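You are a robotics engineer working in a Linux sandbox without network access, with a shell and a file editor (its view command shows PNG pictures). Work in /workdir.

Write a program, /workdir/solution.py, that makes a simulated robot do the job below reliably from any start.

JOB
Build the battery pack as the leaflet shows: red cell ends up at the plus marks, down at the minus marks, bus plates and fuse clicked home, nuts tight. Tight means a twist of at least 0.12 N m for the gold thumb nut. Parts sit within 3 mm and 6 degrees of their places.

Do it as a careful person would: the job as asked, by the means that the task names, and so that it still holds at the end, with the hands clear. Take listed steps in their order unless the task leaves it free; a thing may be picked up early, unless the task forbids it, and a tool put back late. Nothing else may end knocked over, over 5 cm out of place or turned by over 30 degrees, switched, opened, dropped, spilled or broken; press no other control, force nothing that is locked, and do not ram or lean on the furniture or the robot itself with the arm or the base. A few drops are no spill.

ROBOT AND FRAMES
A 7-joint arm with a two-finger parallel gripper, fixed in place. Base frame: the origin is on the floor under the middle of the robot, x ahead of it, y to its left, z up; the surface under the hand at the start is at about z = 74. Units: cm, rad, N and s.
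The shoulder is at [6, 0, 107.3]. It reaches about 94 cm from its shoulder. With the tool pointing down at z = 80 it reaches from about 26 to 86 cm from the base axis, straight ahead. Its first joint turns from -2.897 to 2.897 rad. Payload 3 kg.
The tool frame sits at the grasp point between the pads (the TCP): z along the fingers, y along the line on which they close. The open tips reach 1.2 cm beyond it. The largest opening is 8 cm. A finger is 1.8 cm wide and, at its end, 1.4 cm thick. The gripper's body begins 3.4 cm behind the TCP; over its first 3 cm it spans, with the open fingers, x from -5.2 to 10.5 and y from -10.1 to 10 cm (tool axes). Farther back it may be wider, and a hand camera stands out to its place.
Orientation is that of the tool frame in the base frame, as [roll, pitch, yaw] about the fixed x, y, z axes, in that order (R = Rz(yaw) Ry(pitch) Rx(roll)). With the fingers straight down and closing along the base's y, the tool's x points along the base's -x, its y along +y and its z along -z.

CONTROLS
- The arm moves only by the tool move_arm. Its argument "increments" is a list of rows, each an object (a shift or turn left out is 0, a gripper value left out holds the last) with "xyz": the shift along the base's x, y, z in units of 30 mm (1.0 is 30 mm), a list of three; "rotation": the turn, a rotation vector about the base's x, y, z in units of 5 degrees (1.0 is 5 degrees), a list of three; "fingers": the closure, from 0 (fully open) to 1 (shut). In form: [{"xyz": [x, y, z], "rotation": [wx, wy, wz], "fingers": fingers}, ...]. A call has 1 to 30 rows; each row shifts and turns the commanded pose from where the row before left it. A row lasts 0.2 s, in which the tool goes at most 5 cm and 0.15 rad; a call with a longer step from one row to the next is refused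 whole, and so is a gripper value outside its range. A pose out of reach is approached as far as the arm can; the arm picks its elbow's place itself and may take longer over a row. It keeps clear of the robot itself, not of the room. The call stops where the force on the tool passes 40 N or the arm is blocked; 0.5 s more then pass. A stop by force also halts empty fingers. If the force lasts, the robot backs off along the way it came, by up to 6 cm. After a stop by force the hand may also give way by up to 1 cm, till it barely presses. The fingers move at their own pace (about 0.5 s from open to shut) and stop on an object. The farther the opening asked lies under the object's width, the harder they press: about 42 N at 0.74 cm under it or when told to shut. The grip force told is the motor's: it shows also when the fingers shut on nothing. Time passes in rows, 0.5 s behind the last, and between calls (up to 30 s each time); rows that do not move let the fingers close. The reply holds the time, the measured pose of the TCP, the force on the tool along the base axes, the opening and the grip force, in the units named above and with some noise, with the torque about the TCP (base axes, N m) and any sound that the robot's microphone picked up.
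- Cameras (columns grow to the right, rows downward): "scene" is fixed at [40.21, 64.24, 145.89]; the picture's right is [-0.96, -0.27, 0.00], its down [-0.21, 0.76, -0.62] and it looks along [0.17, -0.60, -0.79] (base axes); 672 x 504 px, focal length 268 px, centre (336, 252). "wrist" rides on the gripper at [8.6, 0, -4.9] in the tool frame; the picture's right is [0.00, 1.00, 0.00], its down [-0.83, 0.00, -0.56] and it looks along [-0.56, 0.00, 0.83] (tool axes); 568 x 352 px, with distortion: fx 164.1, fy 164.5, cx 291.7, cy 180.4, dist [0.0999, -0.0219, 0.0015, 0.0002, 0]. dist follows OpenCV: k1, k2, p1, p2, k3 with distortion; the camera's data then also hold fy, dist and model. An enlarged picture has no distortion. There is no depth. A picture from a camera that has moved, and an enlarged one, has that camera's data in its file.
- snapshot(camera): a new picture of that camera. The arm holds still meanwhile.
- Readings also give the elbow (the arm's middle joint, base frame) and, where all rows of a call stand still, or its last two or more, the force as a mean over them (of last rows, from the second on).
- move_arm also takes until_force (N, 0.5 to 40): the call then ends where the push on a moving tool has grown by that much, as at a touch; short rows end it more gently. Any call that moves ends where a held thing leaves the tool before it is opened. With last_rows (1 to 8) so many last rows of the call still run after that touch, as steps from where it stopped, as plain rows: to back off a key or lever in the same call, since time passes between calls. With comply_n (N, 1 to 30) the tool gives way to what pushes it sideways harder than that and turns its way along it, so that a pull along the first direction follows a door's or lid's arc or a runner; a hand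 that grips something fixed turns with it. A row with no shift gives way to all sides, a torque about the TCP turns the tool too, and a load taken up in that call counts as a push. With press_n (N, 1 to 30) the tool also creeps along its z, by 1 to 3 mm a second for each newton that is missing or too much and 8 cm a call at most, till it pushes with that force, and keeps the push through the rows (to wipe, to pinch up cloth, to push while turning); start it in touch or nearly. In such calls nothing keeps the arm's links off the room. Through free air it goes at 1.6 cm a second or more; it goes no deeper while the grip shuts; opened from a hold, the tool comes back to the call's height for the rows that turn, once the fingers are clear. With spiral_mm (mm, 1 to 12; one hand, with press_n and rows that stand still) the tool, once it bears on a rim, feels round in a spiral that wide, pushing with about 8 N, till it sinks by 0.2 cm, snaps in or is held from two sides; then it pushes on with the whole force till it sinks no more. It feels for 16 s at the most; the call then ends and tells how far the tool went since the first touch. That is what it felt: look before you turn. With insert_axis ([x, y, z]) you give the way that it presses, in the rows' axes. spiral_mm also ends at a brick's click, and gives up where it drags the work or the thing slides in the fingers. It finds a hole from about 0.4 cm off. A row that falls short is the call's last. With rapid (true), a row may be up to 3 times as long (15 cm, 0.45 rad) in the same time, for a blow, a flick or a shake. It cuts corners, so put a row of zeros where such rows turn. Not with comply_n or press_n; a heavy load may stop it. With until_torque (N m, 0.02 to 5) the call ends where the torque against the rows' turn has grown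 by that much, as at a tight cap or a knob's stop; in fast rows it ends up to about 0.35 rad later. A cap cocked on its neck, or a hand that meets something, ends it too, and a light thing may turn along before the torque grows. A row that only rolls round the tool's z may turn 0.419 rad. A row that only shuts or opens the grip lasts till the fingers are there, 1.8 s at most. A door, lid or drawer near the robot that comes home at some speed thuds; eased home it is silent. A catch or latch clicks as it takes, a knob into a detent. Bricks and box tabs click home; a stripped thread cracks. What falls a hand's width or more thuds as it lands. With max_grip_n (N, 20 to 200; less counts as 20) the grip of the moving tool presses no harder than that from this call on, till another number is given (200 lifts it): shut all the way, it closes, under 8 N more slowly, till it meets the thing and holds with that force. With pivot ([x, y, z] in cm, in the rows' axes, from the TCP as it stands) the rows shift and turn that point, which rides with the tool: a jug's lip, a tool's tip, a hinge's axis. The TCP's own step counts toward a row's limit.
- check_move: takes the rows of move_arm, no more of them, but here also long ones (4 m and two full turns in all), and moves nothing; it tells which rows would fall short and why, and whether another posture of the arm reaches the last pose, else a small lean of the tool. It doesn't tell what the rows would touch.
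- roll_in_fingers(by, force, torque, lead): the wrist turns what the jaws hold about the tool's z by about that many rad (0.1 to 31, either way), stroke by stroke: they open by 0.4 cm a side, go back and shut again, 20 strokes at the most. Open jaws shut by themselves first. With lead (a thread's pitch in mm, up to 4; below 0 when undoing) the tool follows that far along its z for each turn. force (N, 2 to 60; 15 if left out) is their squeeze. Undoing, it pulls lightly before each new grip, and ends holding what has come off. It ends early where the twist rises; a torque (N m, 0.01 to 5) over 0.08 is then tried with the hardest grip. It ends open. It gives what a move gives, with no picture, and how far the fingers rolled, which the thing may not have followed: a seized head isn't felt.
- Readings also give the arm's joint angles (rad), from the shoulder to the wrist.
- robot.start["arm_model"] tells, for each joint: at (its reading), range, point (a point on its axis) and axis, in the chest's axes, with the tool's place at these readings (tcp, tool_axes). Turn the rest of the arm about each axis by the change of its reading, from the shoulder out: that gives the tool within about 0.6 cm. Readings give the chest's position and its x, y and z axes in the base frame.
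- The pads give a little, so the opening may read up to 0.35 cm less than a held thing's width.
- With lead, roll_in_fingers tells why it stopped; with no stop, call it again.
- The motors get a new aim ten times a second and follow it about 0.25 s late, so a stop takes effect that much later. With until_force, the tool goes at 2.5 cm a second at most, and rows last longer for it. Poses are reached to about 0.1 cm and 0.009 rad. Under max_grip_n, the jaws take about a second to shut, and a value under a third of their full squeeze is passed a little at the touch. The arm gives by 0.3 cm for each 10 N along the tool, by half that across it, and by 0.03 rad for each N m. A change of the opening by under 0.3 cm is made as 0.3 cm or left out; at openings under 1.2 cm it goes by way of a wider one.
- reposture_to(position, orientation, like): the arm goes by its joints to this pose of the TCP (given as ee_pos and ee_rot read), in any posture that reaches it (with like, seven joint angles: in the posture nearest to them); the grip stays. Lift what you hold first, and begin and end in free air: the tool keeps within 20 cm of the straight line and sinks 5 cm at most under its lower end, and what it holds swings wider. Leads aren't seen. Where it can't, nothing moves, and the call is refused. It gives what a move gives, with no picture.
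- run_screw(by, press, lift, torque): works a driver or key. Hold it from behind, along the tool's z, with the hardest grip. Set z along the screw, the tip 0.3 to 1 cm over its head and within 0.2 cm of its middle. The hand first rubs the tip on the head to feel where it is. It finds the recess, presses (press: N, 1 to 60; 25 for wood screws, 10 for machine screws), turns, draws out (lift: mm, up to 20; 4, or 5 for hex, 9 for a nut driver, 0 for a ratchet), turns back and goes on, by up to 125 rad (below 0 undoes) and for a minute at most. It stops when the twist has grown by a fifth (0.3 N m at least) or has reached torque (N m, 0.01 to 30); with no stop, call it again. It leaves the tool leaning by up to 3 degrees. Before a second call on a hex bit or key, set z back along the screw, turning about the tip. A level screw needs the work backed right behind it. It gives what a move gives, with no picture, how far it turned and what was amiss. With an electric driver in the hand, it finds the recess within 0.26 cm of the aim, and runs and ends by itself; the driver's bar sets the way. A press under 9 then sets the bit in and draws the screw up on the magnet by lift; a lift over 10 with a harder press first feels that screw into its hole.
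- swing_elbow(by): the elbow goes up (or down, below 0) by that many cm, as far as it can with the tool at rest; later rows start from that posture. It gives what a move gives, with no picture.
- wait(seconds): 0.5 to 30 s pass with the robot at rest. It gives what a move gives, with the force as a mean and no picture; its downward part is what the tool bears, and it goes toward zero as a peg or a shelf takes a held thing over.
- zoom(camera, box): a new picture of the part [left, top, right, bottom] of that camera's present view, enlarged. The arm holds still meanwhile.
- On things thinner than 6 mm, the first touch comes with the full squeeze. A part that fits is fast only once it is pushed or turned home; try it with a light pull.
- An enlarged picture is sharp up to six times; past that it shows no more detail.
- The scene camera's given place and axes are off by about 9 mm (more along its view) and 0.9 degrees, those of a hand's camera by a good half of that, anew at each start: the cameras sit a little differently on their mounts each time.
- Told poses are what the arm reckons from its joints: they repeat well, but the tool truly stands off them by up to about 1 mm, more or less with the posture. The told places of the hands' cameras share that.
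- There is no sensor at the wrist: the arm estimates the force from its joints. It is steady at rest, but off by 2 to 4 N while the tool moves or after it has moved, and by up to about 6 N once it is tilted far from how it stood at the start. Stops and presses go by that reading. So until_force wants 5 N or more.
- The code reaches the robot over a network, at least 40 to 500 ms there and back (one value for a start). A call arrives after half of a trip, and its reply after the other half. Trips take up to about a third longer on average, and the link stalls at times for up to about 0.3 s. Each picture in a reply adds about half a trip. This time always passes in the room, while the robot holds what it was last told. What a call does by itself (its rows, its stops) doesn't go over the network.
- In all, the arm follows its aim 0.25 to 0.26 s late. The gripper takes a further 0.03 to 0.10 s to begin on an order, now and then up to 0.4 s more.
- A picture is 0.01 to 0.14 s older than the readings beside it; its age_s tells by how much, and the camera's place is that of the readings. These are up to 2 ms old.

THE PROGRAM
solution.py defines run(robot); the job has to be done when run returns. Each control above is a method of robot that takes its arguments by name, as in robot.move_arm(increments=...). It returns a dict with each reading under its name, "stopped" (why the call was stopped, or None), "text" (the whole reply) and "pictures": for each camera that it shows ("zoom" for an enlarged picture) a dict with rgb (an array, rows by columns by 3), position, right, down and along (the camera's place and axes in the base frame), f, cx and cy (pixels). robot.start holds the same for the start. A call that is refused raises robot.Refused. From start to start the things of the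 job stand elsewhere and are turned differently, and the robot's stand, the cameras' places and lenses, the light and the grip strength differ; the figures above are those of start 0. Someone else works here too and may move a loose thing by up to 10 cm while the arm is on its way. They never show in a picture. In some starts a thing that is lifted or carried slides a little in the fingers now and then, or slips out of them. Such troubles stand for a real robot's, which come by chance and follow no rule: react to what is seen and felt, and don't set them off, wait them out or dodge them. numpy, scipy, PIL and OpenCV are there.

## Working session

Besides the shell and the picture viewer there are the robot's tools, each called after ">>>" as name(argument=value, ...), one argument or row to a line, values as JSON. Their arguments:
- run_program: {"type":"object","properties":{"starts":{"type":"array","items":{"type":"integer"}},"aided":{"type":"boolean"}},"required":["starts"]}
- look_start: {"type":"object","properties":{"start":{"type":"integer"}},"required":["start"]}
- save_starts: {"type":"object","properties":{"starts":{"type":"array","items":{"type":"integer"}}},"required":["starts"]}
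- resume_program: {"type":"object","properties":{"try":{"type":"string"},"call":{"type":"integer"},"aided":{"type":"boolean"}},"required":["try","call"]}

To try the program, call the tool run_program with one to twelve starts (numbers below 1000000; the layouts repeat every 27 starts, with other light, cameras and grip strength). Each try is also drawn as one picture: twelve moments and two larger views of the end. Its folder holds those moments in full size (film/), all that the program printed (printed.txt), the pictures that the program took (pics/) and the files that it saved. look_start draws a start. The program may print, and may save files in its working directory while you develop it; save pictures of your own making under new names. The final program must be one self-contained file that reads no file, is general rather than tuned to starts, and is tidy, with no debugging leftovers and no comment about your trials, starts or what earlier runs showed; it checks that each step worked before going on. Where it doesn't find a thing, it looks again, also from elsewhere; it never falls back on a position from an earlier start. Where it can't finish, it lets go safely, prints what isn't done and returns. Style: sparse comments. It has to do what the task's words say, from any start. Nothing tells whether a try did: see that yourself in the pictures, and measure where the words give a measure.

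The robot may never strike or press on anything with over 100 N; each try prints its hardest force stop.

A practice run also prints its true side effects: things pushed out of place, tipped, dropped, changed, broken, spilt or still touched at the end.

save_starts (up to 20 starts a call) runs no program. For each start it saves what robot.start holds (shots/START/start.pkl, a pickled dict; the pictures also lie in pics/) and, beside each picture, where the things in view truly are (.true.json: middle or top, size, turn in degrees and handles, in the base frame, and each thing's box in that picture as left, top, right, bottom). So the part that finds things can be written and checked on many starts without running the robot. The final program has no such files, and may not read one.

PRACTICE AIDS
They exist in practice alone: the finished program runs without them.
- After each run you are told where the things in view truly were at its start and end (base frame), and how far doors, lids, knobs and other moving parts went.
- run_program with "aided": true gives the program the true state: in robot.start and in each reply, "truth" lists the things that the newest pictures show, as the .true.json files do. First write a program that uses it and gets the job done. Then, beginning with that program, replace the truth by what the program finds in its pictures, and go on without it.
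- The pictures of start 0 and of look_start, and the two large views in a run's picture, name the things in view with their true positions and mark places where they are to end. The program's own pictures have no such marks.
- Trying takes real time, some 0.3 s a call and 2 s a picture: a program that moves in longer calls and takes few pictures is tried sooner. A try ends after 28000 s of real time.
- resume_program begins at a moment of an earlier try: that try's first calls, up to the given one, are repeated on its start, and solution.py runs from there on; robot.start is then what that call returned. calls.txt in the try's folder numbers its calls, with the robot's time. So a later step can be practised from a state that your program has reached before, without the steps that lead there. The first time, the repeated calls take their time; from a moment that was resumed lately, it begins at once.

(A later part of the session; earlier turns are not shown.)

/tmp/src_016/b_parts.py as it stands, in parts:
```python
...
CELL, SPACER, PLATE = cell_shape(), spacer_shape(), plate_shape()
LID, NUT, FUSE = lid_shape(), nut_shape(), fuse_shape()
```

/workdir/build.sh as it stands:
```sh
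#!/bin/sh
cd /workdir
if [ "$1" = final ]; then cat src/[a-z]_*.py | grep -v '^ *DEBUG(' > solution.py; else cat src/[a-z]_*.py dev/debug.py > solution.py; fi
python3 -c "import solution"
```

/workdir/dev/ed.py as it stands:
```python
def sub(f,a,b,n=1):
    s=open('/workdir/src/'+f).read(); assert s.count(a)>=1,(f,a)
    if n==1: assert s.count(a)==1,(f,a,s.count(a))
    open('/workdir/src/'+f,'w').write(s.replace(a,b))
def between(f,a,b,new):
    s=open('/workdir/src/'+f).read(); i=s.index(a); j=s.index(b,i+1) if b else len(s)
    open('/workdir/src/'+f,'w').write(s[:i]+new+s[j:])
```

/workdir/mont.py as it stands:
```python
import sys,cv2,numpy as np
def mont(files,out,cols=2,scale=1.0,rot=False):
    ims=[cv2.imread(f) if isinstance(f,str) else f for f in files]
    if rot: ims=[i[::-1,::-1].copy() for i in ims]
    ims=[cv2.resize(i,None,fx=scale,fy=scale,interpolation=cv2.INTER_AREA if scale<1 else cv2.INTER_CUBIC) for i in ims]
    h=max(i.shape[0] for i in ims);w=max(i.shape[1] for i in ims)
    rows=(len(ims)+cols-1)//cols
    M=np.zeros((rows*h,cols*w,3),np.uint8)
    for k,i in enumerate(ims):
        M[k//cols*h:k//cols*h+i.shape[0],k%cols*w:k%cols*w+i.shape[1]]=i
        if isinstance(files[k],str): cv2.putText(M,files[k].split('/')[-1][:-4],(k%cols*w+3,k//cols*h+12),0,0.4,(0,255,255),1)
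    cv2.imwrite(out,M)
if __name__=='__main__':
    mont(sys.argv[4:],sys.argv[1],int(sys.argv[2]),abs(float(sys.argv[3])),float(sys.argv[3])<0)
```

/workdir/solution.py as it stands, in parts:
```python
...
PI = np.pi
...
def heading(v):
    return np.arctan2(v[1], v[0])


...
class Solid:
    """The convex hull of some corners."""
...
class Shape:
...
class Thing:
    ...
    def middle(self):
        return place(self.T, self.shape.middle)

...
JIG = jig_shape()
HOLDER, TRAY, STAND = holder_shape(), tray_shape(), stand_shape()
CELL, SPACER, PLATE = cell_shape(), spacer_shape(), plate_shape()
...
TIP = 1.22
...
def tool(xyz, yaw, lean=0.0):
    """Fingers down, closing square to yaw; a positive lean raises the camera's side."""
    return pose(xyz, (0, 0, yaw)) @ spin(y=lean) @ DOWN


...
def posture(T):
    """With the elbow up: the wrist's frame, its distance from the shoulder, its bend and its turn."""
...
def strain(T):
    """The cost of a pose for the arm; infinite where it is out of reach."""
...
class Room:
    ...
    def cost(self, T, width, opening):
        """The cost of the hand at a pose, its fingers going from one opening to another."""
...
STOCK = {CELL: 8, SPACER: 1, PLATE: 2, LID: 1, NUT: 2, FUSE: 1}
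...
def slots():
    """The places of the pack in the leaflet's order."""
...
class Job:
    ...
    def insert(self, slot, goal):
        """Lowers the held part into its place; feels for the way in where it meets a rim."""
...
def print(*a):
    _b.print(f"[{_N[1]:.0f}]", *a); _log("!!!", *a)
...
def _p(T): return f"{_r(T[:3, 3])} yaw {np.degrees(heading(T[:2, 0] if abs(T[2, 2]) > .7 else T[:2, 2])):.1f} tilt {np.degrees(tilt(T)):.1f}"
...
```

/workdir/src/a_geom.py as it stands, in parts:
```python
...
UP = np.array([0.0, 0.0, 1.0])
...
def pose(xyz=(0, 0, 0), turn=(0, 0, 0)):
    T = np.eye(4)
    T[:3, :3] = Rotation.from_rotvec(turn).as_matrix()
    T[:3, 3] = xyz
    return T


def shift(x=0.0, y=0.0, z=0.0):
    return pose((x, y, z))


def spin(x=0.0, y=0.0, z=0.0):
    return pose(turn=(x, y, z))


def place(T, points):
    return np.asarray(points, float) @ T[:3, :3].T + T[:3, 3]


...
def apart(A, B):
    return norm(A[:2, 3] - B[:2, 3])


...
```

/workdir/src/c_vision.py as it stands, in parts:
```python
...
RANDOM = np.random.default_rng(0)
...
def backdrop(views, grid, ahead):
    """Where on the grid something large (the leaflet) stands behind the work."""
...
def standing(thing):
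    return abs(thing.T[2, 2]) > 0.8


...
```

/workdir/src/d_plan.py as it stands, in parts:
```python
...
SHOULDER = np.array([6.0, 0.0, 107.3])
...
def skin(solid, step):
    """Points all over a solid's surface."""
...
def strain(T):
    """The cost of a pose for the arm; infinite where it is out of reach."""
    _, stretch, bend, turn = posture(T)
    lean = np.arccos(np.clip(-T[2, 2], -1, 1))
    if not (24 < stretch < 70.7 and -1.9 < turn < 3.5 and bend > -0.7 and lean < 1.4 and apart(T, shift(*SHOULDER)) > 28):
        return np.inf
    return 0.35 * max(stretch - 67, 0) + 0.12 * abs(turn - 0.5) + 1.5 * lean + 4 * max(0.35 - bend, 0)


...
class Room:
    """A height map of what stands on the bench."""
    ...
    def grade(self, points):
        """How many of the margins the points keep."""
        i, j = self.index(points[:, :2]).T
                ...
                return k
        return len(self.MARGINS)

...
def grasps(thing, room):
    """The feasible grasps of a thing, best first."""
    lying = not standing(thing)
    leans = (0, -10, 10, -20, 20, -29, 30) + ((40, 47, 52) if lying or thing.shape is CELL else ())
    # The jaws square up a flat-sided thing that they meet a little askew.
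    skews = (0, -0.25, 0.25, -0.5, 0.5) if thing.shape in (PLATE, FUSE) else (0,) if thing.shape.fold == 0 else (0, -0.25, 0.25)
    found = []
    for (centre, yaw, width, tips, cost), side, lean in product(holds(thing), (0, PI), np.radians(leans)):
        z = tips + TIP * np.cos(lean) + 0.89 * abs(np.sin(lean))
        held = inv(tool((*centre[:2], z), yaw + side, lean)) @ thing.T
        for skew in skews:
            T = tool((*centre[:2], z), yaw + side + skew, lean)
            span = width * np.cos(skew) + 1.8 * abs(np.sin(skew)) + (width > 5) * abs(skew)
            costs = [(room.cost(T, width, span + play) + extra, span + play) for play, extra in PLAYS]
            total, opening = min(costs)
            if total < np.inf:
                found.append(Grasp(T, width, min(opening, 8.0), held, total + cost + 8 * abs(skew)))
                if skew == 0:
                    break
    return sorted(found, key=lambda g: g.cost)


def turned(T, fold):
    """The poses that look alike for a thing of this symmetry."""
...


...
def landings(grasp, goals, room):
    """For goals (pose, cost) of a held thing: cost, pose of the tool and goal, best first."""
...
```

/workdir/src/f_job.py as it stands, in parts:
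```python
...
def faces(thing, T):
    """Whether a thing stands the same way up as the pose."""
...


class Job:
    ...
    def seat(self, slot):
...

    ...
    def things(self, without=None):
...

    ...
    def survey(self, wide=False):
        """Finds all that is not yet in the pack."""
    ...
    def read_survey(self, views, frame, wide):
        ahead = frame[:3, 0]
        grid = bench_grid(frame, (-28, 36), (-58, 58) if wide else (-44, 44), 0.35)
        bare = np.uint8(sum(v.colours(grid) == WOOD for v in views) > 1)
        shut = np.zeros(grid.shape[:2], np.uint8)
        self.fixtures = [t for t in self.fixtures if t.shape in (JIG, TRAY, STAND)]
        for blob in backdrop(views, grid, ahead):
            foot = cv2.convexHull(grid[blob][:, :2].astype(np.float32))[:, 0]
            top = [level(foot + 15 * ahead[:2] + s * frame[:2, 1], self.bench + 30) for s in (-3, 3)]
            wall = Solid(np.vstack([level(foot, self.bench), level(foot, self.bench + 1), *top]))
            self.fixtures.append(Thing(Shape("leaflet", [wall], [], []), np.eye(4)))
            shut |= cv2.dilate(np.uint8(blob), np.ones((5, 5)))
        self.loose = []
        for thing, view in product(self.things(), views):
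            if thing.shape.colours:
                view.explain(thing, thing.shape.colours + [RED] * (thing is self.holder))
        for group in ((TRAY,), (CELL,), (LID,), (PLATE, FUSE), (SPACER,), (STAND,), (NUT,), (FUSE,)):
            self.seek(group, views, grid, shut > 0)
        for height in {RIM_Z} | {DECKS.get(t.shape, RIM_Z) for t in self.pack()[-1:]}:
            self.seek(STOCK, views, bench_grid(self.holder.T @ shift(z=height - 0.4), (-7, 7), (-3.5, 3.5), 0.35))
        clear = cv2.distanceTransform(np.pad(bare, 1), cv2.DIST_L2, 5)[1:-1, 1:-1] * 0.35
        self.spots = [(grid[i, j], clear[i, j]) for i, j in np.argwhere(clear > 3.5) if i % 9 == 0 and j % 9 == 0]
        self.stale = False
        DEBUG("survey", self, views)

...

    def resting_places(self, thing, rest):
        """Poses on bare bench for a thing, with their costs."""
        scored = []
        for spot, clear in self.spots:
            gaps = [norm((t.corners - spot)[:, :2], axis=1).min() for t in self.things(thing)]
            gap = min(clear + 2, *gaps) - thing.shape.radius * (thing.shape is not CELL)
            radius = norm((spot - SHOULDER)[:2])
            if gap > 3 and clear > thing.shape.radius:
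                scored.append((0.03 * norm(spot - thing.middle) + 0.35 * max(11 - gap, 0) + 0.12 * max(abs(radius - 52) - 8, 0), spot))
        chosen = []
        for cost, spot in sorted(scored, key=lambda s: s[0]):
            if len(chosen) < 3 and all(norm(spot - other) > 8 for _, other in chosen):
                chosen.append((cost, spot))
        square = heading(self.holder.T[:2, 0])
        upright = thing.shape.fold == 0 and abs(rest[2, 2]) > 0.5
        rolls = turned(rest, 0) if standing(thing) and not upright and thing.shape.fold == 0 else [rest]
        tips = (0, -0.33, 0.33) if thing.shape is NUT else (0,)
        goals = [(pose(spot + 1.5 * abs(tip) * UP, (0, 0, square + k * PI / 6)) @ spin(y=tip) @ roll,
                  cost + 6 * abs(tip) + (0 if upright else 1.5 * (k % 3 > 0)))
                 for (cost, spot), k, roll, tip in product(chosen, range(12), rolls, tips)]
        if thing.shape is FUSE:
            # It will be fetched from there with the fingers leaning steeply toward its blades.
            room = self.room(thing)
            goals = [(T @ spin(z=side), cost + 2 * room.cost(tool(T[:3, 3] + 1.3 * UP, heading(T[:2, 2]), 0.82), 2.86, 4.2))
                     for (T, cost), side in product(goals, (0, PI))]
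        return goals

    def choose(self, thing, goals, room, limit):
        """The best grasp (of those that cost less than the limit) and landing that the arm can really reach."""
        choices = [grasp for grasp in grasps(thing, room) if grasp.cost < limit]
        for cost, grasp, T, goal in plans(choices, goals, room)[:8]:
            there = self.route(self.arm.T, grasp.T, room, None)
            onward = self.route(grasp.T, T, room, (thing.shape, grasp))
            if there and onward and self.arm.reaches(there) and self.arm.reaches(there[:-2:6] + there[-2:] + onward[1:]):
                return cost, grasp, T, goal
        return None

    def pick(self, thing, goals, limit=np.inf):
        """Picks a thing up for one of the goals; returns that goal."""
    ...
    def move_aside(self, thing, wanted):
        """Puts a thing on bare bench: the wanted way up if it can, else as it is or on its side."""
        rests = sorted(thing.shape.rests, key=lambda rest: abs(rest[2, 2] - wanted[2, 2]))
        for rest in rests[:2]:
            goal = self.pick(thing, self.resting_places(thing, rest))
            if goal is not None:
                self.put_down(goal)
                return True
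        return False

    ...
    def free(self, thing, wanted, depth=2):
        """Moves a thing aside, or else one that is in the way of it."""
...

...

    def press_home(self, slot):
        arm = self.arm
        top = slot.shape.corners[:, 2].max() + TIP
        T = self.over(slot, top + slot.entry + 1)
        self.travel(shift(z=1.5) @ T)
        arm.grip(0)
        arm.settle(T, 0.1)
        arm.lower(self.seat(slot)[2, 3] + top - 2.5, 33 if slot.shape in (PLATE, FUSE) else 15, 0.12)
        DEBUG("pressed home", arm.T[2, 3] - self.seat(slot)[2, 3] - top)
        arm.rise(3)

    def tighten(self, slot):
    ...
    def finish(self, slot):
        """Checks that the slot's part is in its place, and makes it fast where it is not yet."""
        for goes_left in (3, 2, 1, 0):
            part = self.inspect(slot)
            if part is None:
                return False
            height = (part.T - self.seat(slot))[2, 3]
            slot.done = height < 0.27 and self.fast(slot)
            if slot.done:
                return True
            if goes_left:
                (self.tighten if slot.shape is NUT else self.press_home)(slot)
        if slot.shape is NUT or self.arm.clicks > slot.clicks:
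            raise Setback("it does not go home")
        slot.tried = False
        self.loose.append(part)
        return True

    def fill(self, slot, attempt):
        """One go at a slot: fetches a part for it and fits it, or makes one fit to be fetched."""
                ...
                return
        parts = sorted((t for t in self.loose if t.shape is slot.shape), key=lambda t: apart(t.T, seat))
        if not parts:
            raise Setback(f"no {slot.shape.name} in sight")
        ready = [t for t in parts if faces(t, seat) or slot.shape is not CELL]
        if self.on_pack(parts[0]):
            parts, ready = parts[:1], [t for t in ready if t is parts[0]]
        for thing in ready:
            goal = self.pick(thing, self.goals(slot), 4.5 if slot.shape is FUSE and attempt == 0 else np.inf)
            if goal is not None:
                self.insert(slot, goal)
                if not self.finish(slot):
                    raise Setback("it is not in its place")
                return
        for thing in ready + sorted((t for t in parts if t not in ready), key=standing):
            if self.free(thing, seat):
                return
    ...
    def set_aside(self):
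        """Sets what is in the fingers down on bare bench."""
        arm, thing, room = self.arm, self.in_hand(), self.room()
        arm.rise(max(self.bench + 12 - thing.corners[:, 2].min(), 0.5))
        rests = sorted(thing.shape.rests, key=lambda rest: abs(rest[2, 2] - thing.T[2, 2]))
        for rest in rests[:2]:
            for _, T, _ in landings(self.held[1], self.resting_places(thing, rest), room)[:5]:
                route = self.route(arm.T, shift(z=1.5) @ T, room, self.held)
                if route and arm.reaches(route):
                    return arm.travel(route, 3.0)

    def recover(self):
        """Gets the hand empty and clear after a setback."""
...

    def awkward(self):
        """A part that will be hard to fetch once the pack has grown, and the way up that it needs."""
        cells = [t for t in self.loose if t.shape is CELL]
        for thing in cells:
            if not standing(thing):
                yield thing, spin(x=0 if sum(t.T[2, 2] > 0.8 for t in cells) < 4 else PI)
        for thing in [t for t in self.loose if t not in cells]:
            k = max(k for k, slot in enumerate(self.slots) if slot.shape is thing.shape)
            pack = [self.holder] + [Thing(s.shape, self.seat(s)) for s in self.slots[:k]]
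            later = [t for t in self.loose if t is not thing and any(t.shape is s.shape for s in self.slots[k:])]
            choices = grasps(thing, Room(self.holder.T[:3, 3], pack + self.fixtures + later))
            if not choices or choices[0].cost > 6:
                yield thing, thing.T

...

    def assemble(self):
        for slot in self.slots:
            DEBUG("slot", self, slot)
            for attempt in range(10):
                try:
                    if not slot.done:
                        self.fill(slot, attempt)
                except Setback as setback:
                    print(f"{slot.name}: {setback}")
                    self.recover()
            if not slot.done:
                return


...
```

View /workdir/runs/018_start33/film.png

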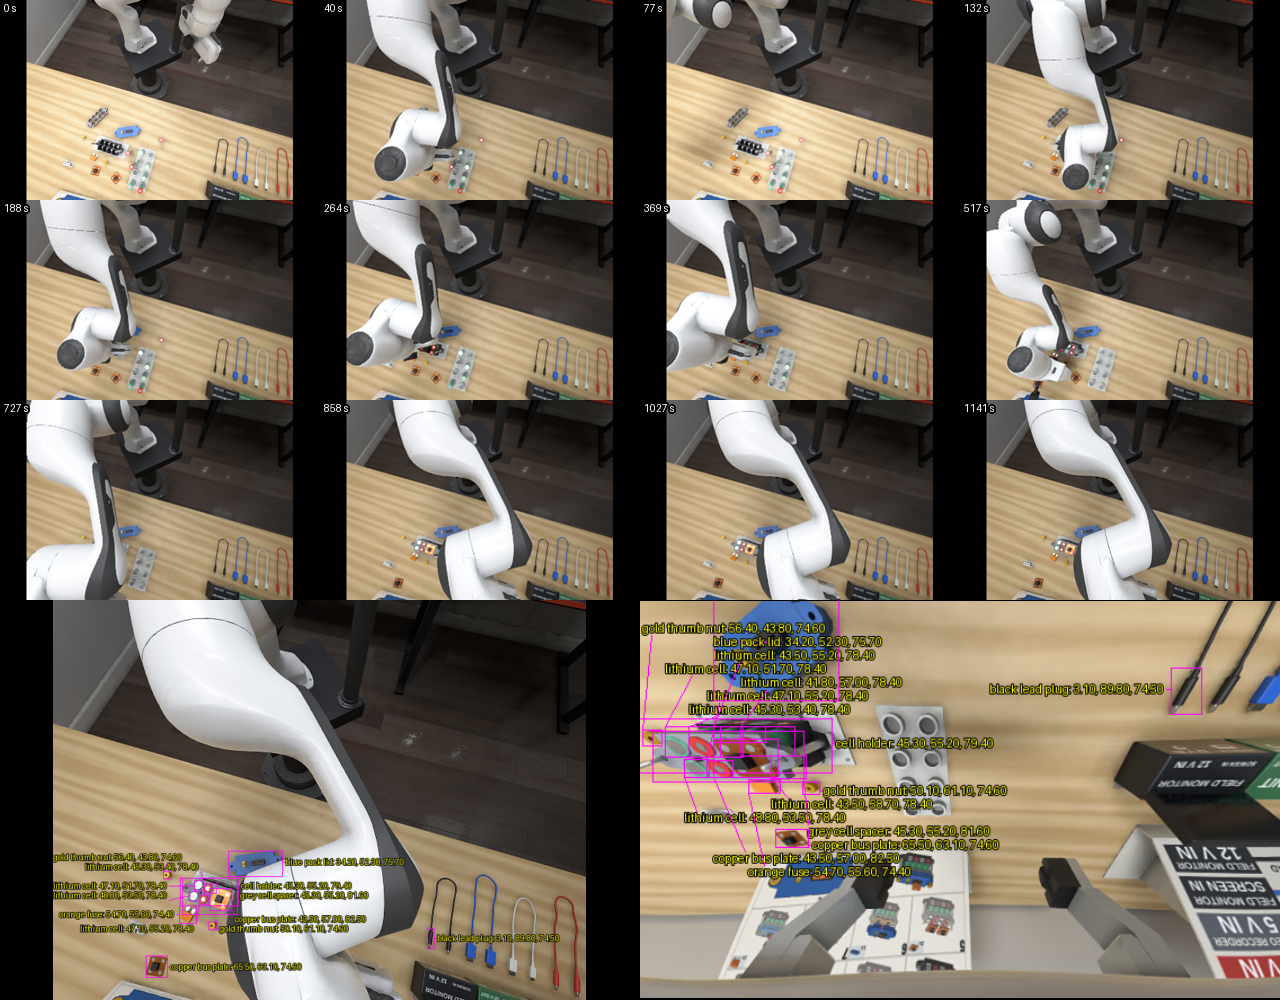

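```bash
cd /workdir && for d in runs/01[3-8]_*; do n=$(grep -c "no longer\|not between" $d/printed.txt); m=$(grep -c "left the fingers" $d/printed.txt); echo "$d moved:$n slips:$m $(grep -m1 'no longer\|not between' $d/printed.txt)"; done; cat dev/rp.py; head -30 dev/t_det.py
```

```text
runs/013_start1 moved:0 slips:1 
runs/014_start1 moved:0 slips:0 
runs/015_start1 moved:0 slips:1 
runs/015_start2 moved:0 slips:0 
runs/015_start3 moved:0 slips:0 
runs/015_start4 moved:0 slips:0 
runs/016_start0 moved:0 slips:3 
runs/016_start5 moved:0 slips:0 
runs/016_start8 moved:1 slips:0 [328] red-up cell at (-3.75, -1.25): the cell is no longer where it was seen
runs/016_start9 moved:0 slips:1 
runs/017_start10 moved:1 slips:0 [463] spacer: the spacer is no longer where it was seen
runs/017_start13 moved:0 slips:0 
runs/017_start29 moved:0 slips:0 
runs/017_start30 moved:0 slips:0 
runs/017_start6 moved:0 slips:0 
runs/017_start8 moved:1 slips:0 [235] the cell is not between the fingers
runs/018_start11 moved:0 slips:0 
runs/018_start12 moved:1 slips:0 [505] bus plate 1: the bus plate is no longer where it was seen
runs/018_start33 moved:1 slips:0 [527] bus plate 1: the bus plate is no longer where it was seen
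runs/018_start35 moved:0 slips:4 
runs/018_start40 moved:0 slips:0 
runs/018_start7 moved:0 slips:0 
import sys,glob,json; sys.path.insert(0,'/workdir')
from solution import *
from PIL import Image
def load(p):
    d=json.load(open(p[:-4]+'.json')); d['rgb']=np.array(Image.open(p).convert('RGB')); return d
def pic_at(run,t):
    run=glob.glob(f'/workdir/runs/{run}*')[0]
    z=[c for c in (l.split() for l in open(run+'/calls.txt')) if c[3]=='zoom']
    k=int(np.argmin([abs(float(c[1])-t-0.2) for c in z])); return load(sorted(glob.glob(run+'/pics/*zoom.png'))[k])
M1=pose([0.12,-0.36,0.86],[-0.0044,0.0039,0.0045])
import sys,glob,json,time,pickle; sys.path[:0]=['/workdir','/workdir/dev']
from solution import *
from vis0 import load
from mont import mont
def truth(s):
    th={}
    for c in ('scene','wrist'):
        for t in json.load(open(f'/workdir/shots/{s}/pics/000_{c}.true.json'))['things']: th[(t['name'],tuple(t['centre']))]=t
    return list(th.values())
def draw(pic,v,things,s=1):
    im=cv2.resize(pic['rgb'][:,:,::-1],None,fx=s,fy=s,interpolation=cv2.INTER_CUBIC)
    for t in things:
        E=v.edge_samples(t,[o for o in things if o is not t])
        for p in v.project(place(t.T,E[:,:3])): cv2.circle(im,tuple(np.int32(((p+.5)*s-.5)*16)),12,(255,0,255),-1,cv2.LINE_AA,4)
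    return im
PAL=np.array([(120,170,200),(0,200,0),(0,0,255),(255,0,0),(0,120,255),(0,255,255),(200,200,200),(100,100,100),(0,0,0),(255,0,255)],np.uint8)
if __name__=='__main__':
  for s in map(int,sys.argv[1:]):
    pics=[load(f) for f in sorted(glob.glob(f'/workdir/runs/010_start{s}/pics/*zoom.png'))]
    wood=wood_colour(pics[0]['rgb']); t0=time.time()
    v=View(pics[0],wood,np.eye(4))
    h=find_holder(v,74) or find_holder(View(pics[2],wood,np.eye(4)),74)
    if not h: print(s,'no holder'); continue
    V=[View(p,wood,np.eye(4)) for p in pics[7:]+[pics[2],pics[5]]]
    r=calibrate(h,V)
    if r is None: print(s,'no calib',h.T[:3,3]); continue
    mount,holder,jig=r; t1=time.time(); pl=plus_columns(holder,V); 
    if pl[0]<pl[1]: holder.T=holder.T@spin(z=PI)
    print(s) if 1 else print(s,'holder',h.T[:2,3].round(2),holder.T[:2,3].round(2),np.degrees(rotvec(holder.T)[2]).round(1),'jig',(inv(holder.T)@jig.T)[:2,3].round(2),'mount',mount[:3,3].round(2),rotvec(mount).round(4),round(t1-t0,1))
    V=[View(p,wood,mount) for p in pics[1:7]]
```

```bash
cd /workdir && cat > dev/ld.py <<'E'
import sys,pickle,time
sys.path.insert(0,'/workdir')
import solution as S
from solution import *
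class R: pass
def load(run,k):
    d=pickle.load(open(f'/workdir/runs/{run}/state{k}.pkl','rb'))
    r=R(); r.start=pickle.load(open('/workdir/shots/0/start.pkl','rb')); r.check_move=lambda **a:''
    job=Job(r); names={s.name:s for s in (JIG,TRAY,STAND,*STOCK)}
    up=lambda n,T,c: Thing(names[n] if c is None else Shape(n,[Solid(x) for x in c],[],[]),T)
    job.mount,job.wood,job.holder,job.spots,job.stale=d["mount"],d["wood"],Thing(HOLDER,d["holder"]),d["spots"],d["stale"]
    job.fixtures,job.loose=[up(*t) for t in d["fixtures"]],[up(*t) for t in d["loose"]]
    for s in job.slots[:d["k"]]: s.done=True
    return job
E
cat > /tmp/a.py <<'E'
sys=__import__('sys'); sys.path.insert(0,'/workdir/dev')
from ld import *
j=load('018_start33',10)
p=[t for t in j.loose if t.shape is PLATE][0]; print(S._p(p.T))
room=j.room(p)
for k in range(4):
  for lean in (-29,30,40,47,52,60):
    l=np.radians(lean); z=74.06+.36+TIP*np.cos(l)+.89*abs(np.sin(l))
    T=tool((*p.middle[:2],z),heading(p.T[:2,0])+k*PI/2,l)
    print(k,lean,np.round(posture(T)[1:],2),strain(T),room.cost(T,1.48,2.8))
E
python3 /tmp/a.py
```

```text
[0] [65.49, 63.11, 74.06] yaw -35.5 tilt 0.0
[0] 0 -29 [78.31  1.22 -1.73] inf inf
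[0] 0 30 [80.98  1.38 -1.19] inf inf
[0] 0 40 [82.12  1.46 -1.13] inf inf
[0] 0 47 [83.01  1.52 -1.09] inf inf
[0] 0 52 [83.67  1.56 -1.07] inf inf
[0] 0 60 [84.79  1.63 -1.04] inf inf
[0] 1 -29 [71.26  0.48  0.25] inf inf
[0] 1 30 [89.82  1.78  0.12] inf inf
[0] 1 40 [93.69  1.95  0.12] inf inf
[0] 1 47 [96.33  2.06  0.12] inf inf
[0] 1 52 [98.16  2.14  0.12] inf inf
[0] 1 60 [100.98   2.27   0.13] inf inf
[0] 2 -29 [80.88  1.37  1.95] inf inf
[0] 2 30 [78.33  1.23  1.41] inf inf
[0] 2 40 [78.69  1.27  1.31] inf inf
[0] 2 47 [79.07  1.3   1.25] inf inf
[0] 2 52 [79.41  1.34  1.22] inf inf
[0] 2 60 [80.06  1.4   1.16] inf inf
[0] 3 -29 [89.43  1.76  3.26] inf inf
[0] 3 30 [71.11  0.45  3.41] inf inf
[0] 3 40 [70.03  0.15  3.75] inf inf
[0] 3 47 [ 7.024e+01  3.000e-02 -1.900e+00] inf inf
[0] 3 52 [71.61  0.08  3.58] inf inf
[0] 3 60 [ 7.218e+01 -7.000e-02  1.940e+00] inf inf
```

```bash
cd /workdir && cat > /tmp/e1.py <<'E'
import sys; sys.path.insert(0,'dev')
from ed import *
sub('d_plan','''    if not (24 < stretch < 70.7 and -1.9 < turn < 3.5 and bend > -0.7 and lean < 1.4 and apart(T, shift(*SHOULDER)) > 28):
        return np.inf
    return 0.35 * max(stretch - 67, 0) + 0.12 * abs(turn - 0.5) + 1.5 * lean + 4 * max(0.35 - bend, 0)
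''','''    if not (24 < stretch < 71.6 and -1.9 < turn < 3.6 and bend > -0.7 and lean < 1.4 and apart(T, shift(*SHOULDER)) > 28):
        return np.inf
    reach = 0.35 * max(stretch - 67, 0) + 10 * max(stretch - 70.5, 0)
    return reach + 0.12 * abs(turn - 0.5) + 1.5 * lean + 4 * max(0.35 - bend, 0)
''')
sub('d_plan','''    lying = not standing(thing)
    leans = (0, -10, 10, -20, 20, -29, 30) + ((40, 47, 52) if lying or thing.shape is CELL else ())
''','''    flat = standing(thing) and thing.shape is not CELL
    leans = 0, -10, 10, -20, 20, -29, 30, 40, 47, 52
''')
sub('d_plan','''total + cost + 8 * abs(skew)))''','''total + cost + 8 * abs(skew) + 9 * flat * (lean > 0.6)))''')
between('f_job','    def resting_places(self, thing, rest):','    def choose(self','''    def open_spots(self, thing):
        """A few places on bare bench with room for a thing and the hand, with their costs."""
        scored = []
        for spot, clear in self.spots:
            gaps = [norm((t.corners - spot)[:, :2], axis=1).min() for t in self.things(thing)]
            gap = min(clear + 2, *gaps) - thing.shape.radius * (thing.shape is not CELL)
            radius, away = (norm((spot - p)[:2]) for p in (SHOULDER, self.holder.T[:3, 3]))
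            if gap > 3 and clear > thing.shape.radius:
                cost = 0.35 * max(11 - gap, 0) + 0.12 * max(abs(radius - 54) - 10, 0) + 0.12 * max(away - 28, 0)
                scored.append((cost + 0.03 * norm(spot - thing.middle) + RANDOM.uniform(0, 0.5), spot))
        chosen = []
        for cost, spot in sorted(scored, key=lambda s: s[0]):
            if len(chosen) < 4 and all(norm(spot - other) > 10 for _, other in chosen):
                chosen.append((cost, spot))
        return chosen

    def resting_places(self, thing, rest, wanted):
        """Poses on bare bench for a thing, with their costs."""
        square = heading(self.holder.T[:2, 0])
        upright = abs(rest[2, 2]) > 0.5
        round_ = thing.shape.fold == 0
        tips = (0, -0.33, 0.33) if thing.shape is NUT else (0,)
        goals = [(pose(spot + 1.5 * abs(tip) * UP, (0, 0, square + k * PI / 6)) @ spin(y=tip) @ rest,
                  cost + 6 * abs(tip) + (0 if upright and round_ else 0.7 * (k % 3 > 0)))
                 for (cost, spot), k, tip in product(self.open_spots(thing), range(12), tips)]
        if upright:
            return goals
        # A thing on its side will be fetched with the fingers leaning steeply toward its foot.
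        room, sign = self.room(thing), -1 if wanted[2, 2] < -0.5 else 1
        rolls = np.arange(0, 2 * PI, PI / 12 if round_ and standing(thing) else PI)
        result = []
        for T, cost in goals:
            fetch = tool((*place(T, (0, 0, 1.4 * sign))[:2], self.bench + 1.75), heading(sign * T[:2, 2]), 0.82)
            cost += 2 * room.cost(fetch, 2.1, 4.2)
            result += [(T @ spin(z=roll), cost) for roll in rolls if cost < np.inf]
        return result

''')
sub('f_job','goal = self.pick(thing, self.resting_places(thing, rest))','goal = self.pick(thing, self.resting_places(thing, rest, wanted))')
sub('f_job','landings(self.held[1], self.resting_places(thing, rest), room)[:5]','landings(self.held[1], self.resting_places(thing, rest, rest), room)[:5]')
sub('f_job',"4.5 if slot.shape is FUSE and attempt == 0 else np.inf)","4.5 if slot.shape is FUSE and attempt == 0 else 9)")
sub('f_job','''        self.fixtures = [t for t in self.fixtures if t.shape in (JIG, TRAY, STAND)]
        for blob in backdrop(views, grid, ahead):
''','''        blobs = backdrop(views, grid, ahead)
        self.fixtures = [t for t in self.fixtures if t.shape in (JIG, TRAY, STAND) or not blobs]
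        for blob in blobs:
''')
sub('f_job','    def press_home(self, slot):','    def press_home(self, slot, force):')
sub('f_job','33 if slot.shape in (PLATE, FUSE) else 15, 0.12)','force if slot.shape in (PLATE, FUSE) else 15, 0.1)')
sub('f_job','for goes_left in (3, 2, 1, 0):','for force in (23, 28, 33, None):')
sub('f_job','''            if goes_left:
                (self.tighten if slot.shape is NUT else self.press_home)(slot)
''','''            if force and slot.shape is NUT:
                self.tighten(slot)
            elif force:
                self.press_home(slot, force)
''')
between('f_job','    def awkward(self):','    def assemble(self):','''    def cornered(self, thing):
        """Whether a part will be hard to fetch once the pack has grown."""
        k = max(k for k, slot in enumerate(self.slots) if slot.shape is thing.shape)
        pack = [self.holder] + [Thing(s.shape, self.seat(s)) for s in self.slots[:k]]
        later = [t for t in self.loose if t.shape is not CELL and t is not thing
                 and any(t.shape is s.shape for s in self.slots[k:])]
        choices = grasps(thing, Room(self.holder.T[:3, 3], pack + self.fixtures + later))
        return not choices or choices[0].cost > 6

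    def make_ready(self, thing):
        """Stands up a lying cell or moves a part out of a tight corner; tells whether it moved anything."""
        if thing.shape is not CELL:
            return self.cornered(thing) and self.free(thing, thing.T)
        red_up = sum(t.shape is CELL and t.T[2, 2] > 0.8 for t in self.loose) < 4
        return not standing(thing) and self.free(thing, spin(x=0 if red_up else PI), 2 * self.cornered(thing))

    def prepare(self):
        """Sorts the parts out while the holder is still low."""
        for _ in range(12):
            try:
                if self.stale:
                    self.survey()
                if not any(self.make_ready(thing) for thing in list(self.loose)):
                    return
            except Setback as setback:
                print(setback)
                self.recover()

''')
sub('f_job','''            for attempt in range(10):
                try:
                    if not slot.done:
                        self.fill(slot, attempt)
                except Setback as setback:
                    print(f"{slot.name}: {setback}")
                    self.recover()
''','''            setbacks = 0
            for attempt in range(25):
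                try:
                    if not slot.done and setbacks < 9:
                        self.fill(slot, attempt)
                except Setback as setback:
                    print(f"{slot.name}: {setback}")
                    setbacks += 1
                    self.recover()
''')
E
cat dev/ed.py; python3 /tmp/e1.py && ./build.sh
```

```text
def sub(f,a,b,n=1):
    s=open('/workdir/src/'+f).read(); assert s.count(a)>=1,(f,a)
    if n==1: assert s.count(a)==1,(f,a,s.count(a))
    open('/workdir/src/'+f,'w').write(s.replace(a,b))
def between(f,a,b,new):
    s=open('/workdir/src/'+f).read(); i=s.index(a); j=s.index(b,i+1) if b else len(s)
    open('/workdir/src/'+f,'w').write(s[:i]+new+s[j:])Traceback (most recent call last):
  File "/tmp/e1.py", line 3, in <module>
    sub('d_plan','''    if not (24 < stretch < 70.7 and -1.9 < turn < 3.5 and bend > -0.7 and lean < 1.4 and apart(T, shift(*SHOULDER)) > 28):
    ~~~^^^^^^^^^^^^^^^^^^^^^^^^^^^^^^^^^^^^^^^^^^^^^^^^^^^^^^^^^^^^^^^^^^^^^^^^^^^^^^^^^^^^^^^^^^^^^^^^^^^^^^^^^^^^^^^^^^^^^^^^^^^^^^^^^^^^^^^
            return np.inf
            ^^^^^^^^^^^^^
    ...<4 lines>...
        return reach + 0.12 * abs(turn - 0.5) + 1.5 * lean + 4 * max(0.35 - bend, 0)
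        ^^^^^^^^^^^^^^^^^^^^^^^^^^^^^^^^^^^^^^^^^^^^^^^^^^^^^^^^^^^^^^^^^^^^^^^^^^^^
    ''')
    ^^^^
  File "/workdir/dev/ed.py", line 2, in sub
    s=open('/workdir/src/'+f).read(); assert s.count(a)>=1,(f,a)
      ~~~~^^^^^^^^^^^^^^^^^^^
FileNotFoundError: [Errno 2] No such file or directory: '/workdir/src/d_plan'
```

```bash
cd /workdir && sed -i "s/'d_plan'/'d_plan.py'/; s/'f_job'/'f_job.py'/" /tmp/e1.py && python3 - <<'E'
s=open('/tmp/e1.py').read()
s=s.replace("        rolls = np.arange(0, 2 * PI, PI / 12 if round_ and standing(thing) else PI)\n","")
s=s.replace("result += [(T @ spin(z=roll), cost) for roll in rolls if cost < np.inf]","result += [(rolled, cost) for rolled in turned(T, thing.shape.fold) if cost < np.inf]")
s+='''
sub('d_plan.py',"""    found = []
    for goal, cost in goals:
        T = goal @ inv(grasp.held)
""","""    found, back = [], inv(grasp.held)
    for goal, cost in goals:
        T = goal @ back
""")
'''
open('/tmp/e1.py','w').write(s)
E
python3 /tmp/e1.py && ./build.sh && cat >> dev/ld.py <<'E'
def fake(j):
    """Replaces the handling by bookkeeping."""
    j.log=[]
    j.arm.state=dict(j.arm.state); j.arm.reaches=lambda r:True
    def pick(thing,goals,limit=np.inf):
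        j.arm.state['ee_pos']=list(j.holder.T[:3,3]+(-10,0,25)); j.arm.state['ee_rot']=[PI,0,PI]
        plan=j.choose(thing,goals,j.room(thing),limit)
        if not plan: return None
        c,g,T,goal=plan; j.loose.remove(thing); j.held=thing.shape,g
        loc=lambda T: place(inv(j.holder.T),T[:3,3])[:2].round().astype(int).tolist()
        j.last=f"{thing.shape.name}{loc(thing.T)}z{thing.T[2,2]:.0f} {g.cost:.1f}/{c:.1f} L{np.degrees(np.arcsin(g.T[2,0])):.0f}>{loc(goal)}z{goal[2,2]:.0f}"
        return goal
    def put_down(goal): j.loose.append(Thing(j.held[0],goal)); j.held=None; j.log.append(j.last)
    def insert(slot,goal): j.held=None; slot.done=True
    def recover(): raise SystemError
    j.pick,j.put_down,j.insert,j.finish,j.survey=pick,put_down,insert,lambda s:True,lambda wide=False:None
    j.recover=recover; j.stale=False
def play(j,prepare=True):
    fake(j); t0=time.time()
    try:
        if prepare: j.prepare(); j.log.append('|')
        j.assemble()
    except SystemError: pass
    left=[s.name for s in j.slots if not s.done]
    return ('FAIL '+left[0] if left else 'ok'),round(time.time()-t0),j.log
S._log=lambda *a:None
S.DEBUG=lambda *a:None
E
cat > /tmp/a.py <<'E'
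sys=__import__('sys'); sys.path.insert(0,'/workdir/dev')
from ld import *
for run,k in (('018_start33',10),('018_start35',2)):
    r=play(load(run,k),False); print(run,r[:2]); print('\n'.join(r[2]))
E
cd /tmp && python3 /tmp/a.py; nproc
```

```text
[0] 018_start33 ('ok', 4)
[0] bus plate[9, 20]z1 10.2/13.0 L30>[13, -15]z1
fuse[6, 6]z0 2.5/7.1 L-10>[9, -15]z0
[0] 018_start35 ('ok', 17)
[0] cell[0, -9]z0 0.3/5.2 L10>[16, -19]z0
cell[-13, -12]z0 0.6/7.3 L-0>[28, -12]z0
cell[16, -19]z0 1.0/3.9 L-29>[16, -19]z1
cell[28, -12]z0 1.2/4.4 L-29>[16, -19]z1
cell[-31, 5]z0 4.8/10.1 L-20>[-3, -19]z0
cell[-3, -19]z0 1.3/4.1 L47>[0, -19]z-1
fuse[23, 13]z0 5.8/11.5 L20>[16, -15]z0
2
```

```bash
cd /workdir && ls runs/*/state0.pkl | wc -l && cat > dev/mc.py <<'E'
import glob
from ld import *
runs=sorted(p.split('/')[-2] for p in glob.glob('/workdir/runs/01[789]*/state14.pkl'))
def clear(j,t):
    room=Room(j.holder.T[:3,3],j.things(t)); P=np.vstack([place(t.T,skin(s,0.5)) for s in t.shape.solids]); P[:,2]=j.bench+0.05
    u=place(inv(j.holder.T),t.middle)[1]
    return room.grade(P)>=2 and -20<u<21
for seed in range(int(sys.argv[1]),int(sys.argv[2])):
    rg=np.random.default_rng(seed); run=runs[seed%len(runs)]
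    k=int(rg.choice([0,2,5,7,8,9,10,11,12,13,14])); j=load(run,k); sh=j.slots[k].shape
    t=[t for t in j.loose if t.shape is sh and (sh is not CELL or faces(t,j.seat(j.slots[k])))]
    if not t: continue
    t=t[0]; old=t.T.copy(); drop=rg.random()<0.5
    for _ in range(200):
        if drop:
            c=old[:3,3]+(j.holder.T[:3,3]-old[:3,3])*rg.random()+rg.normal(0,5,3); c[2]=j.bench
            t.T=pose(c,(0,0,rg.uniform(0,7)))@sh.rests[-1 if sh is CELL else rg.integers(len(sh.rests))]
        else:
            a=rg.uniform(0,7); t.T=old.copy(); t.T[:2,3]+=rg.uniform(6,10)*np.array([np.cos(a),np.sin(a)])
            if sh is CELL: t.T[2,3]=j.bench+3.5
        if clear(j,t): break
    desc=f"{seed} {run} k{k} {'drop' if drop else 'move'} {sh.name}{place(inv(j.holder.T),t.middle)[:2].round(1)} z{t.T[2,2]:.0f} r{apart(t.T,shift(*SHOULDER)):.0f}"
    j.slots=j.slots[:k+1]
    r=play(j,False); _b=S._b; _b.print(desc,r[0],r[1],r[2],flush=True)
E
cd /tmp && (OMP_NUM_THREADS=1 python3 /workdir/dev/mc.py 0 120 > mc0.txt 2>&1 &  OMP_NUM_THREADS=1 python3 /workdir/dev/mc.py 120 240 > mc1.txt 2>&1; wait); cat mc0.txt mc1.txt | grep -c " ok "; cat mc0.txt mc1.txt | grep -v " ok \|^\[0\]" | cut -c1-300;  cat mc0.txt mc1.txt | awk -F"'" 'NF>7' | cut -c1-400
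```

```text
20
237
73 017_start30 k13 drop nut[ 3.7 11.5] z-1 r69 FAIL nut 2 3 []
146 018_start11 k13 drop nut[ 5.3 -5.9] z0 r45 FAIL nut 2 0 []
192 017_start29 k13 move nut[ 8.8 20.2] z1 r70 FAIL nut 2 1 []
```

>>> run_program(
  starts=[33,35,36,62],
)

```text
start 33: the program ran to its end; ended at 1267 s after 650 calls; force stops 0; side effects: none; picture: runs/019_start33/film.png
truly, at the start (base frame, cm): lithium cell middle [20.3, 64.7, 77.5], turned 2.0 degrees; lithium cell middle [37.1, 62.4, 77.5], turned 92.0 degrees; lithium cell middle [31.7, 72.0, 77.9], turned 135.0 degrees; lithium cell middle [31.7, 65.2, 77.9], turned 135.0 degrees; lithium cell middle [38.5, 78.8, 77.9], turned 135.0 degrees; lithium cell middle [37.9, 68.6, 77.9], turned -78.0 degrees; lithium cell middle [35.1, 75.4, 77.9], turned 135.0 degrees; lithium cell middle [41.9, 75.4, 77.9], turned 135.0 degrees; grey cell spacer middle [46.0, 36.8, 75.0], turned -159.0 degrees; blue pack lid middle [34.2, 52.3, 75.7], turned -20.0 degrees; copper bus plate middle [48.4, 69.8, 74.6], turned 19.0 degrees; copper bus plate middle [56.2, 62.0, 74.6], turned 139.0 degrees; gold thumb nut middle [50.1, 61.1, 74.6], turned 70.0 degrees; gold thumb nut middle [56.4, 43.8, 74.6], turned 64.0 degrees; orange fuse middle [54.7, 55.6, 74.4], turned 127.0 degrees
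truly, at the end (base frame, cm): lithium cell middle [45.3, 53.4, 78.4], turned -28.0 degrees; lithium cell middle [41.8, 57.0, 78.4], turned -93.0 degrees; lithium cell middle [47.0, 51.6, 78.4], turned 165.0 degrees; lithium cell middle [43.5, 55.2, 78.4], turned -179.0 degrees; grey cell spacer middle [45.3, 55.2, 81.6], turned -46.0 degrees; blue pack lid middle [45.3, 55.2, 83.5], turned -46.0 degrees; gold thumb nut middle [40.9, 59.6, 84.1], turned 82.0 degrees; gold thumb nut middle [49.6, 50.7, 84.1], turned 21.0 degrees; orange fuse middle [44.5, 56.0, 85.3], turned 134.0 degrees; cell holder middle [45.3, 55.2, 79.4], turned -45.0 degrees; battery pack leaflet middle [64.0, 83.0, 87.3], turned -41.0 degrees
[1267] The pack is built.

start 35: the program ran to its end; ended at 1612 s after 932 calls; force stops 0; side effects: none; picture: runs/019_start35/film.png
truly, at the start (base frame, cm): lithium cell middle [62.3, 26.3, 77.5], turned -49.0 degrees; lithium cell middle [73.6, 17.0, 75.4], turned -152.0 degrees; lithium cell middle [73.3, 28.5, 77.9], turned 90.0 degrees; lithium cell middle [68.5, 23.7, 77.9], turned 90.0 degrees; lithium cell middle [83.7, 36.5, 77.5], turned 93.0 degrees; lithium cell middle [77.5, 17.2, 75.0], turned 0.0 degrees; lithium cell middle [78.1, 28.5, 77.9], turned 90.0 degrees; lithium cell middle [82.9, 23.7, 77.9], turned 90.0 degrees; grey cell spacer middle [64.6, -18.0, 75.0], turned -64.0 degrees; blue pack lid middle [76.0, -14.5, 75.7], turned -96.0 degrees; copper bus plate middle [84.1, 14.4, 74.6], turned -60.0 degrees; copper bus plate middle [87.1, 2.1, 74.6], turned -96.0 degrees; gold thumb nut middle [80.4, 2.7, 74.6], turned -59.0 degrees; gold thumb nut middle [87.3, -3.6, 74.6], turned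 118.0 degrees; orange fuse middle [84.3, -16.6, 74.4], turned -9.0 degrees
truly, at the end (base frame, cm): lithium cell middle [69.7, 10.7, 78.4], turned -95.0 degrees; lithium cell middle [69.7, 5.7, 78.4], turned 78.0 degrees; lithium cell middle [69.8, 3.2, 78.4], turned 31.0 degrees; lithium cell middle [69.7, 8.2, 78.4], turned 119.0 degrees; grey cell spacer middle [71.0, 7.0, 81.6], turned 90.0 degrees; blue pack lid middle [71.0, 7.0, 83.5], turned -90.0 degrees; gold thumb nut middle [71.0, 13.2, 84.1], turned 73.0 degrees; gold thumb nut middle [71.0, 0.8, 84.1], turned 130.0 degrees; orange fuse middle [71.0, 8.1, 85.3], turned 90.0 degrees; cell holder middle [71.0, 7.0, 79.4], turned -90.0 degrees; battery pack leaflet middle [103.8, 6.6, 87.3], turned -84.0 degrees
[654] bus plate 1: the part left the fingers
[837] lid: the lid is no longer where it was seen
[1386] fuse: the fingers did not close on the fuse
[1456] fuse: the part left the fingers
[1612] The pack is built.

start 36: the program ran to its end; ended at 2037 s after 1135 calls; force stops 0; side effects: none; picture: runs/019_start36/film.png
truly, at the start (base frame, cm): lithium cell middle [19.6, 55.2, 77.5], turned -96.0 degrees; lithium cell middle [29.4, 60.5, 75.3], turned -104.0 degrees; lithium cell middle [21.1, 68.4, 77.9], turned 135.0 degrees; lithium cell middle [21.1, 61.7, 77.9], turned 135.0 degrees; lithium cell middle [27.9, 75.2, 77.9], turned 135.0 degrees; lithium cell middle [27.9, 68.4, 77.9], turned 135.0 degrees; lithium cell middle [24.5, 71.8, 77.9], turned 135.0 degrees; lithium cell middle [31.3, 71.8, 77.9], turned 135.0 degrees; grey cell spacer middle [55.1, 37.3, 75.0], turned 143.0 degrees; blue pack lid middle [32.2, 38.1, 75.7], turned 180.0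 degrees; copper bus plate middle [38.0, 66.8, 74.6], turned -77.0 degrees; copper bus plate middle [42.3, 60.6, 74.6], turned -146.0 degrees; gold thumb nut middle [48.4, 45.0, 74.6], turned -74.0 degrees; gold thumb nut middle [51.6, 59.1, 74.6], turned -8.0 degrees; orange fuse middle [62.8, 45.3, 74.4], turned 45.0 degrees; cell holder middle [34.7, 51.6, 79.4], turned -45.0 degrees
truly, at the end (base frame, cm): lithium cell middle [32.8, 55.1, 78.4], turned -64.0 degrees; lithium cell middle [31.0, 53.3, 78.4], turned 14.0 degrees; grey cell spacer middle [34.6, 51.6, 81.6], turned 135.0 degrees; blue pack lid middle [34.6, 51.5, 83.5], turned -45.0 degrees; gold thumb nut middle [30.2, 56.0, 84.1], turned -153.0 degrees; cell holder middle [34.6, 51.6, 79.4], turned -45.0 degrees; black lead plug middle [-7.6, 86.2, 74.5], turned -45.0 degrees; battery pack leaflet middle [62.4, 70.4, 87.3], turned -54.0 degrees
[712] lid: the part left the fingers
[800] lid: the part left the fingers
[1555] fuse: it is not in its place
[1688] fuse: it is not in its place
[1746] fuse: no way to take hold of a fuse
[1794] fuse: no way to take hold of a fuse
[1841] fuse: no way to take hold of a fuse
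[1889] fuse: no way to take hold of a fuse
[1936] fuse: no way to take hold of a fuse
[1983] fuse: no way to take hold of a fuse
[2030] fuse: no way to take hold of a fuse
[2037] Not done: fuse

start 62: the program ran to its end; ended at 1462 s after 720 calls; force stops 0; side effects: none; picture: runs/019_start62/film.png
truly, at the start (base frame, cm): lithium cell middle [62.3, 26.3, 77.5], turned -49.0 degrees; lithium cell middle [73.6, 17.0, 75.4], turned -152.0 degrees; lithium cell middle [73.3, 28.5, 77.9], turned 90.0 degrees; lithium cell middle [68.5, 23.7, 77.9], turned 90.0 degrees; lithium cell middle [83.7, 36.5, 77.5], turned 93.0 degrees; lithium cell middle [77.5, 17.2, 75.0], turned 0.0 degrees; lithium cell middle [78.1, 28.5, 77.9], turned 90.0 degrees; lithium cell middle [82.9, 23.7, 77.9], turned 90.0 degrees; grey cell spacer middle [64.6, -18.0, 75.0], turned -64.0 degrees; blue pack lid middle [76.0, -14.5, 75.7], turned -96.0 degrees; copper bus plate middle [84.1, 14.4, 74.6], turned -60.0 degrees; copper bus plate middle [87.1, 2.1, 74.6], turned -96.0 degrees; gold thumb nut middle [80.4, 2.7, 74.6], turned -59.0 degrees; gold thumb nut middle [87.3, -3.6, 74.6], turned 118.0 degrees; orange fuse middle [84.3, -16.6, 74.4], turned -9.0 degrees
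truly, at the end (base frame, cm): lithium cell middle [69.8, 5.7, 78.4], turned -105.0 degrees; lithium cell middle [69.8, 10.7, 78.4], turned 10.0 degrees; lithium cell middle [69.8, 3.2, 78.4], turned 35.0 degrees; lithium cell middle [69.8, 8.2, 78.4], turned 116.0 degrees; grey cell spacer middle [71.0, 6.9, 81.6], turned 90.0 degrees; blue pack lid middle [71.0, 6.9, 83.5], turned -90.0 degrees; gold thumb nut middle [71.0, 13.1, 84.1], turned 155.0 degrees; gold thumb nut middle [71.0, 0.7, 84.1], turned 130.0 degrees; orange fuse middle [71.1, 7.8, 85.3], turned 90.0 degrees; cell holder middle [71.0, 6.9, 79.4], turned -90.0 degrees; battery pack leaflet middle [103.8, 6.6, 87.3], turned -84.0 degrees
[1326] fuse: the fingers did not close on the fuse
[1461] The pack is built.
```

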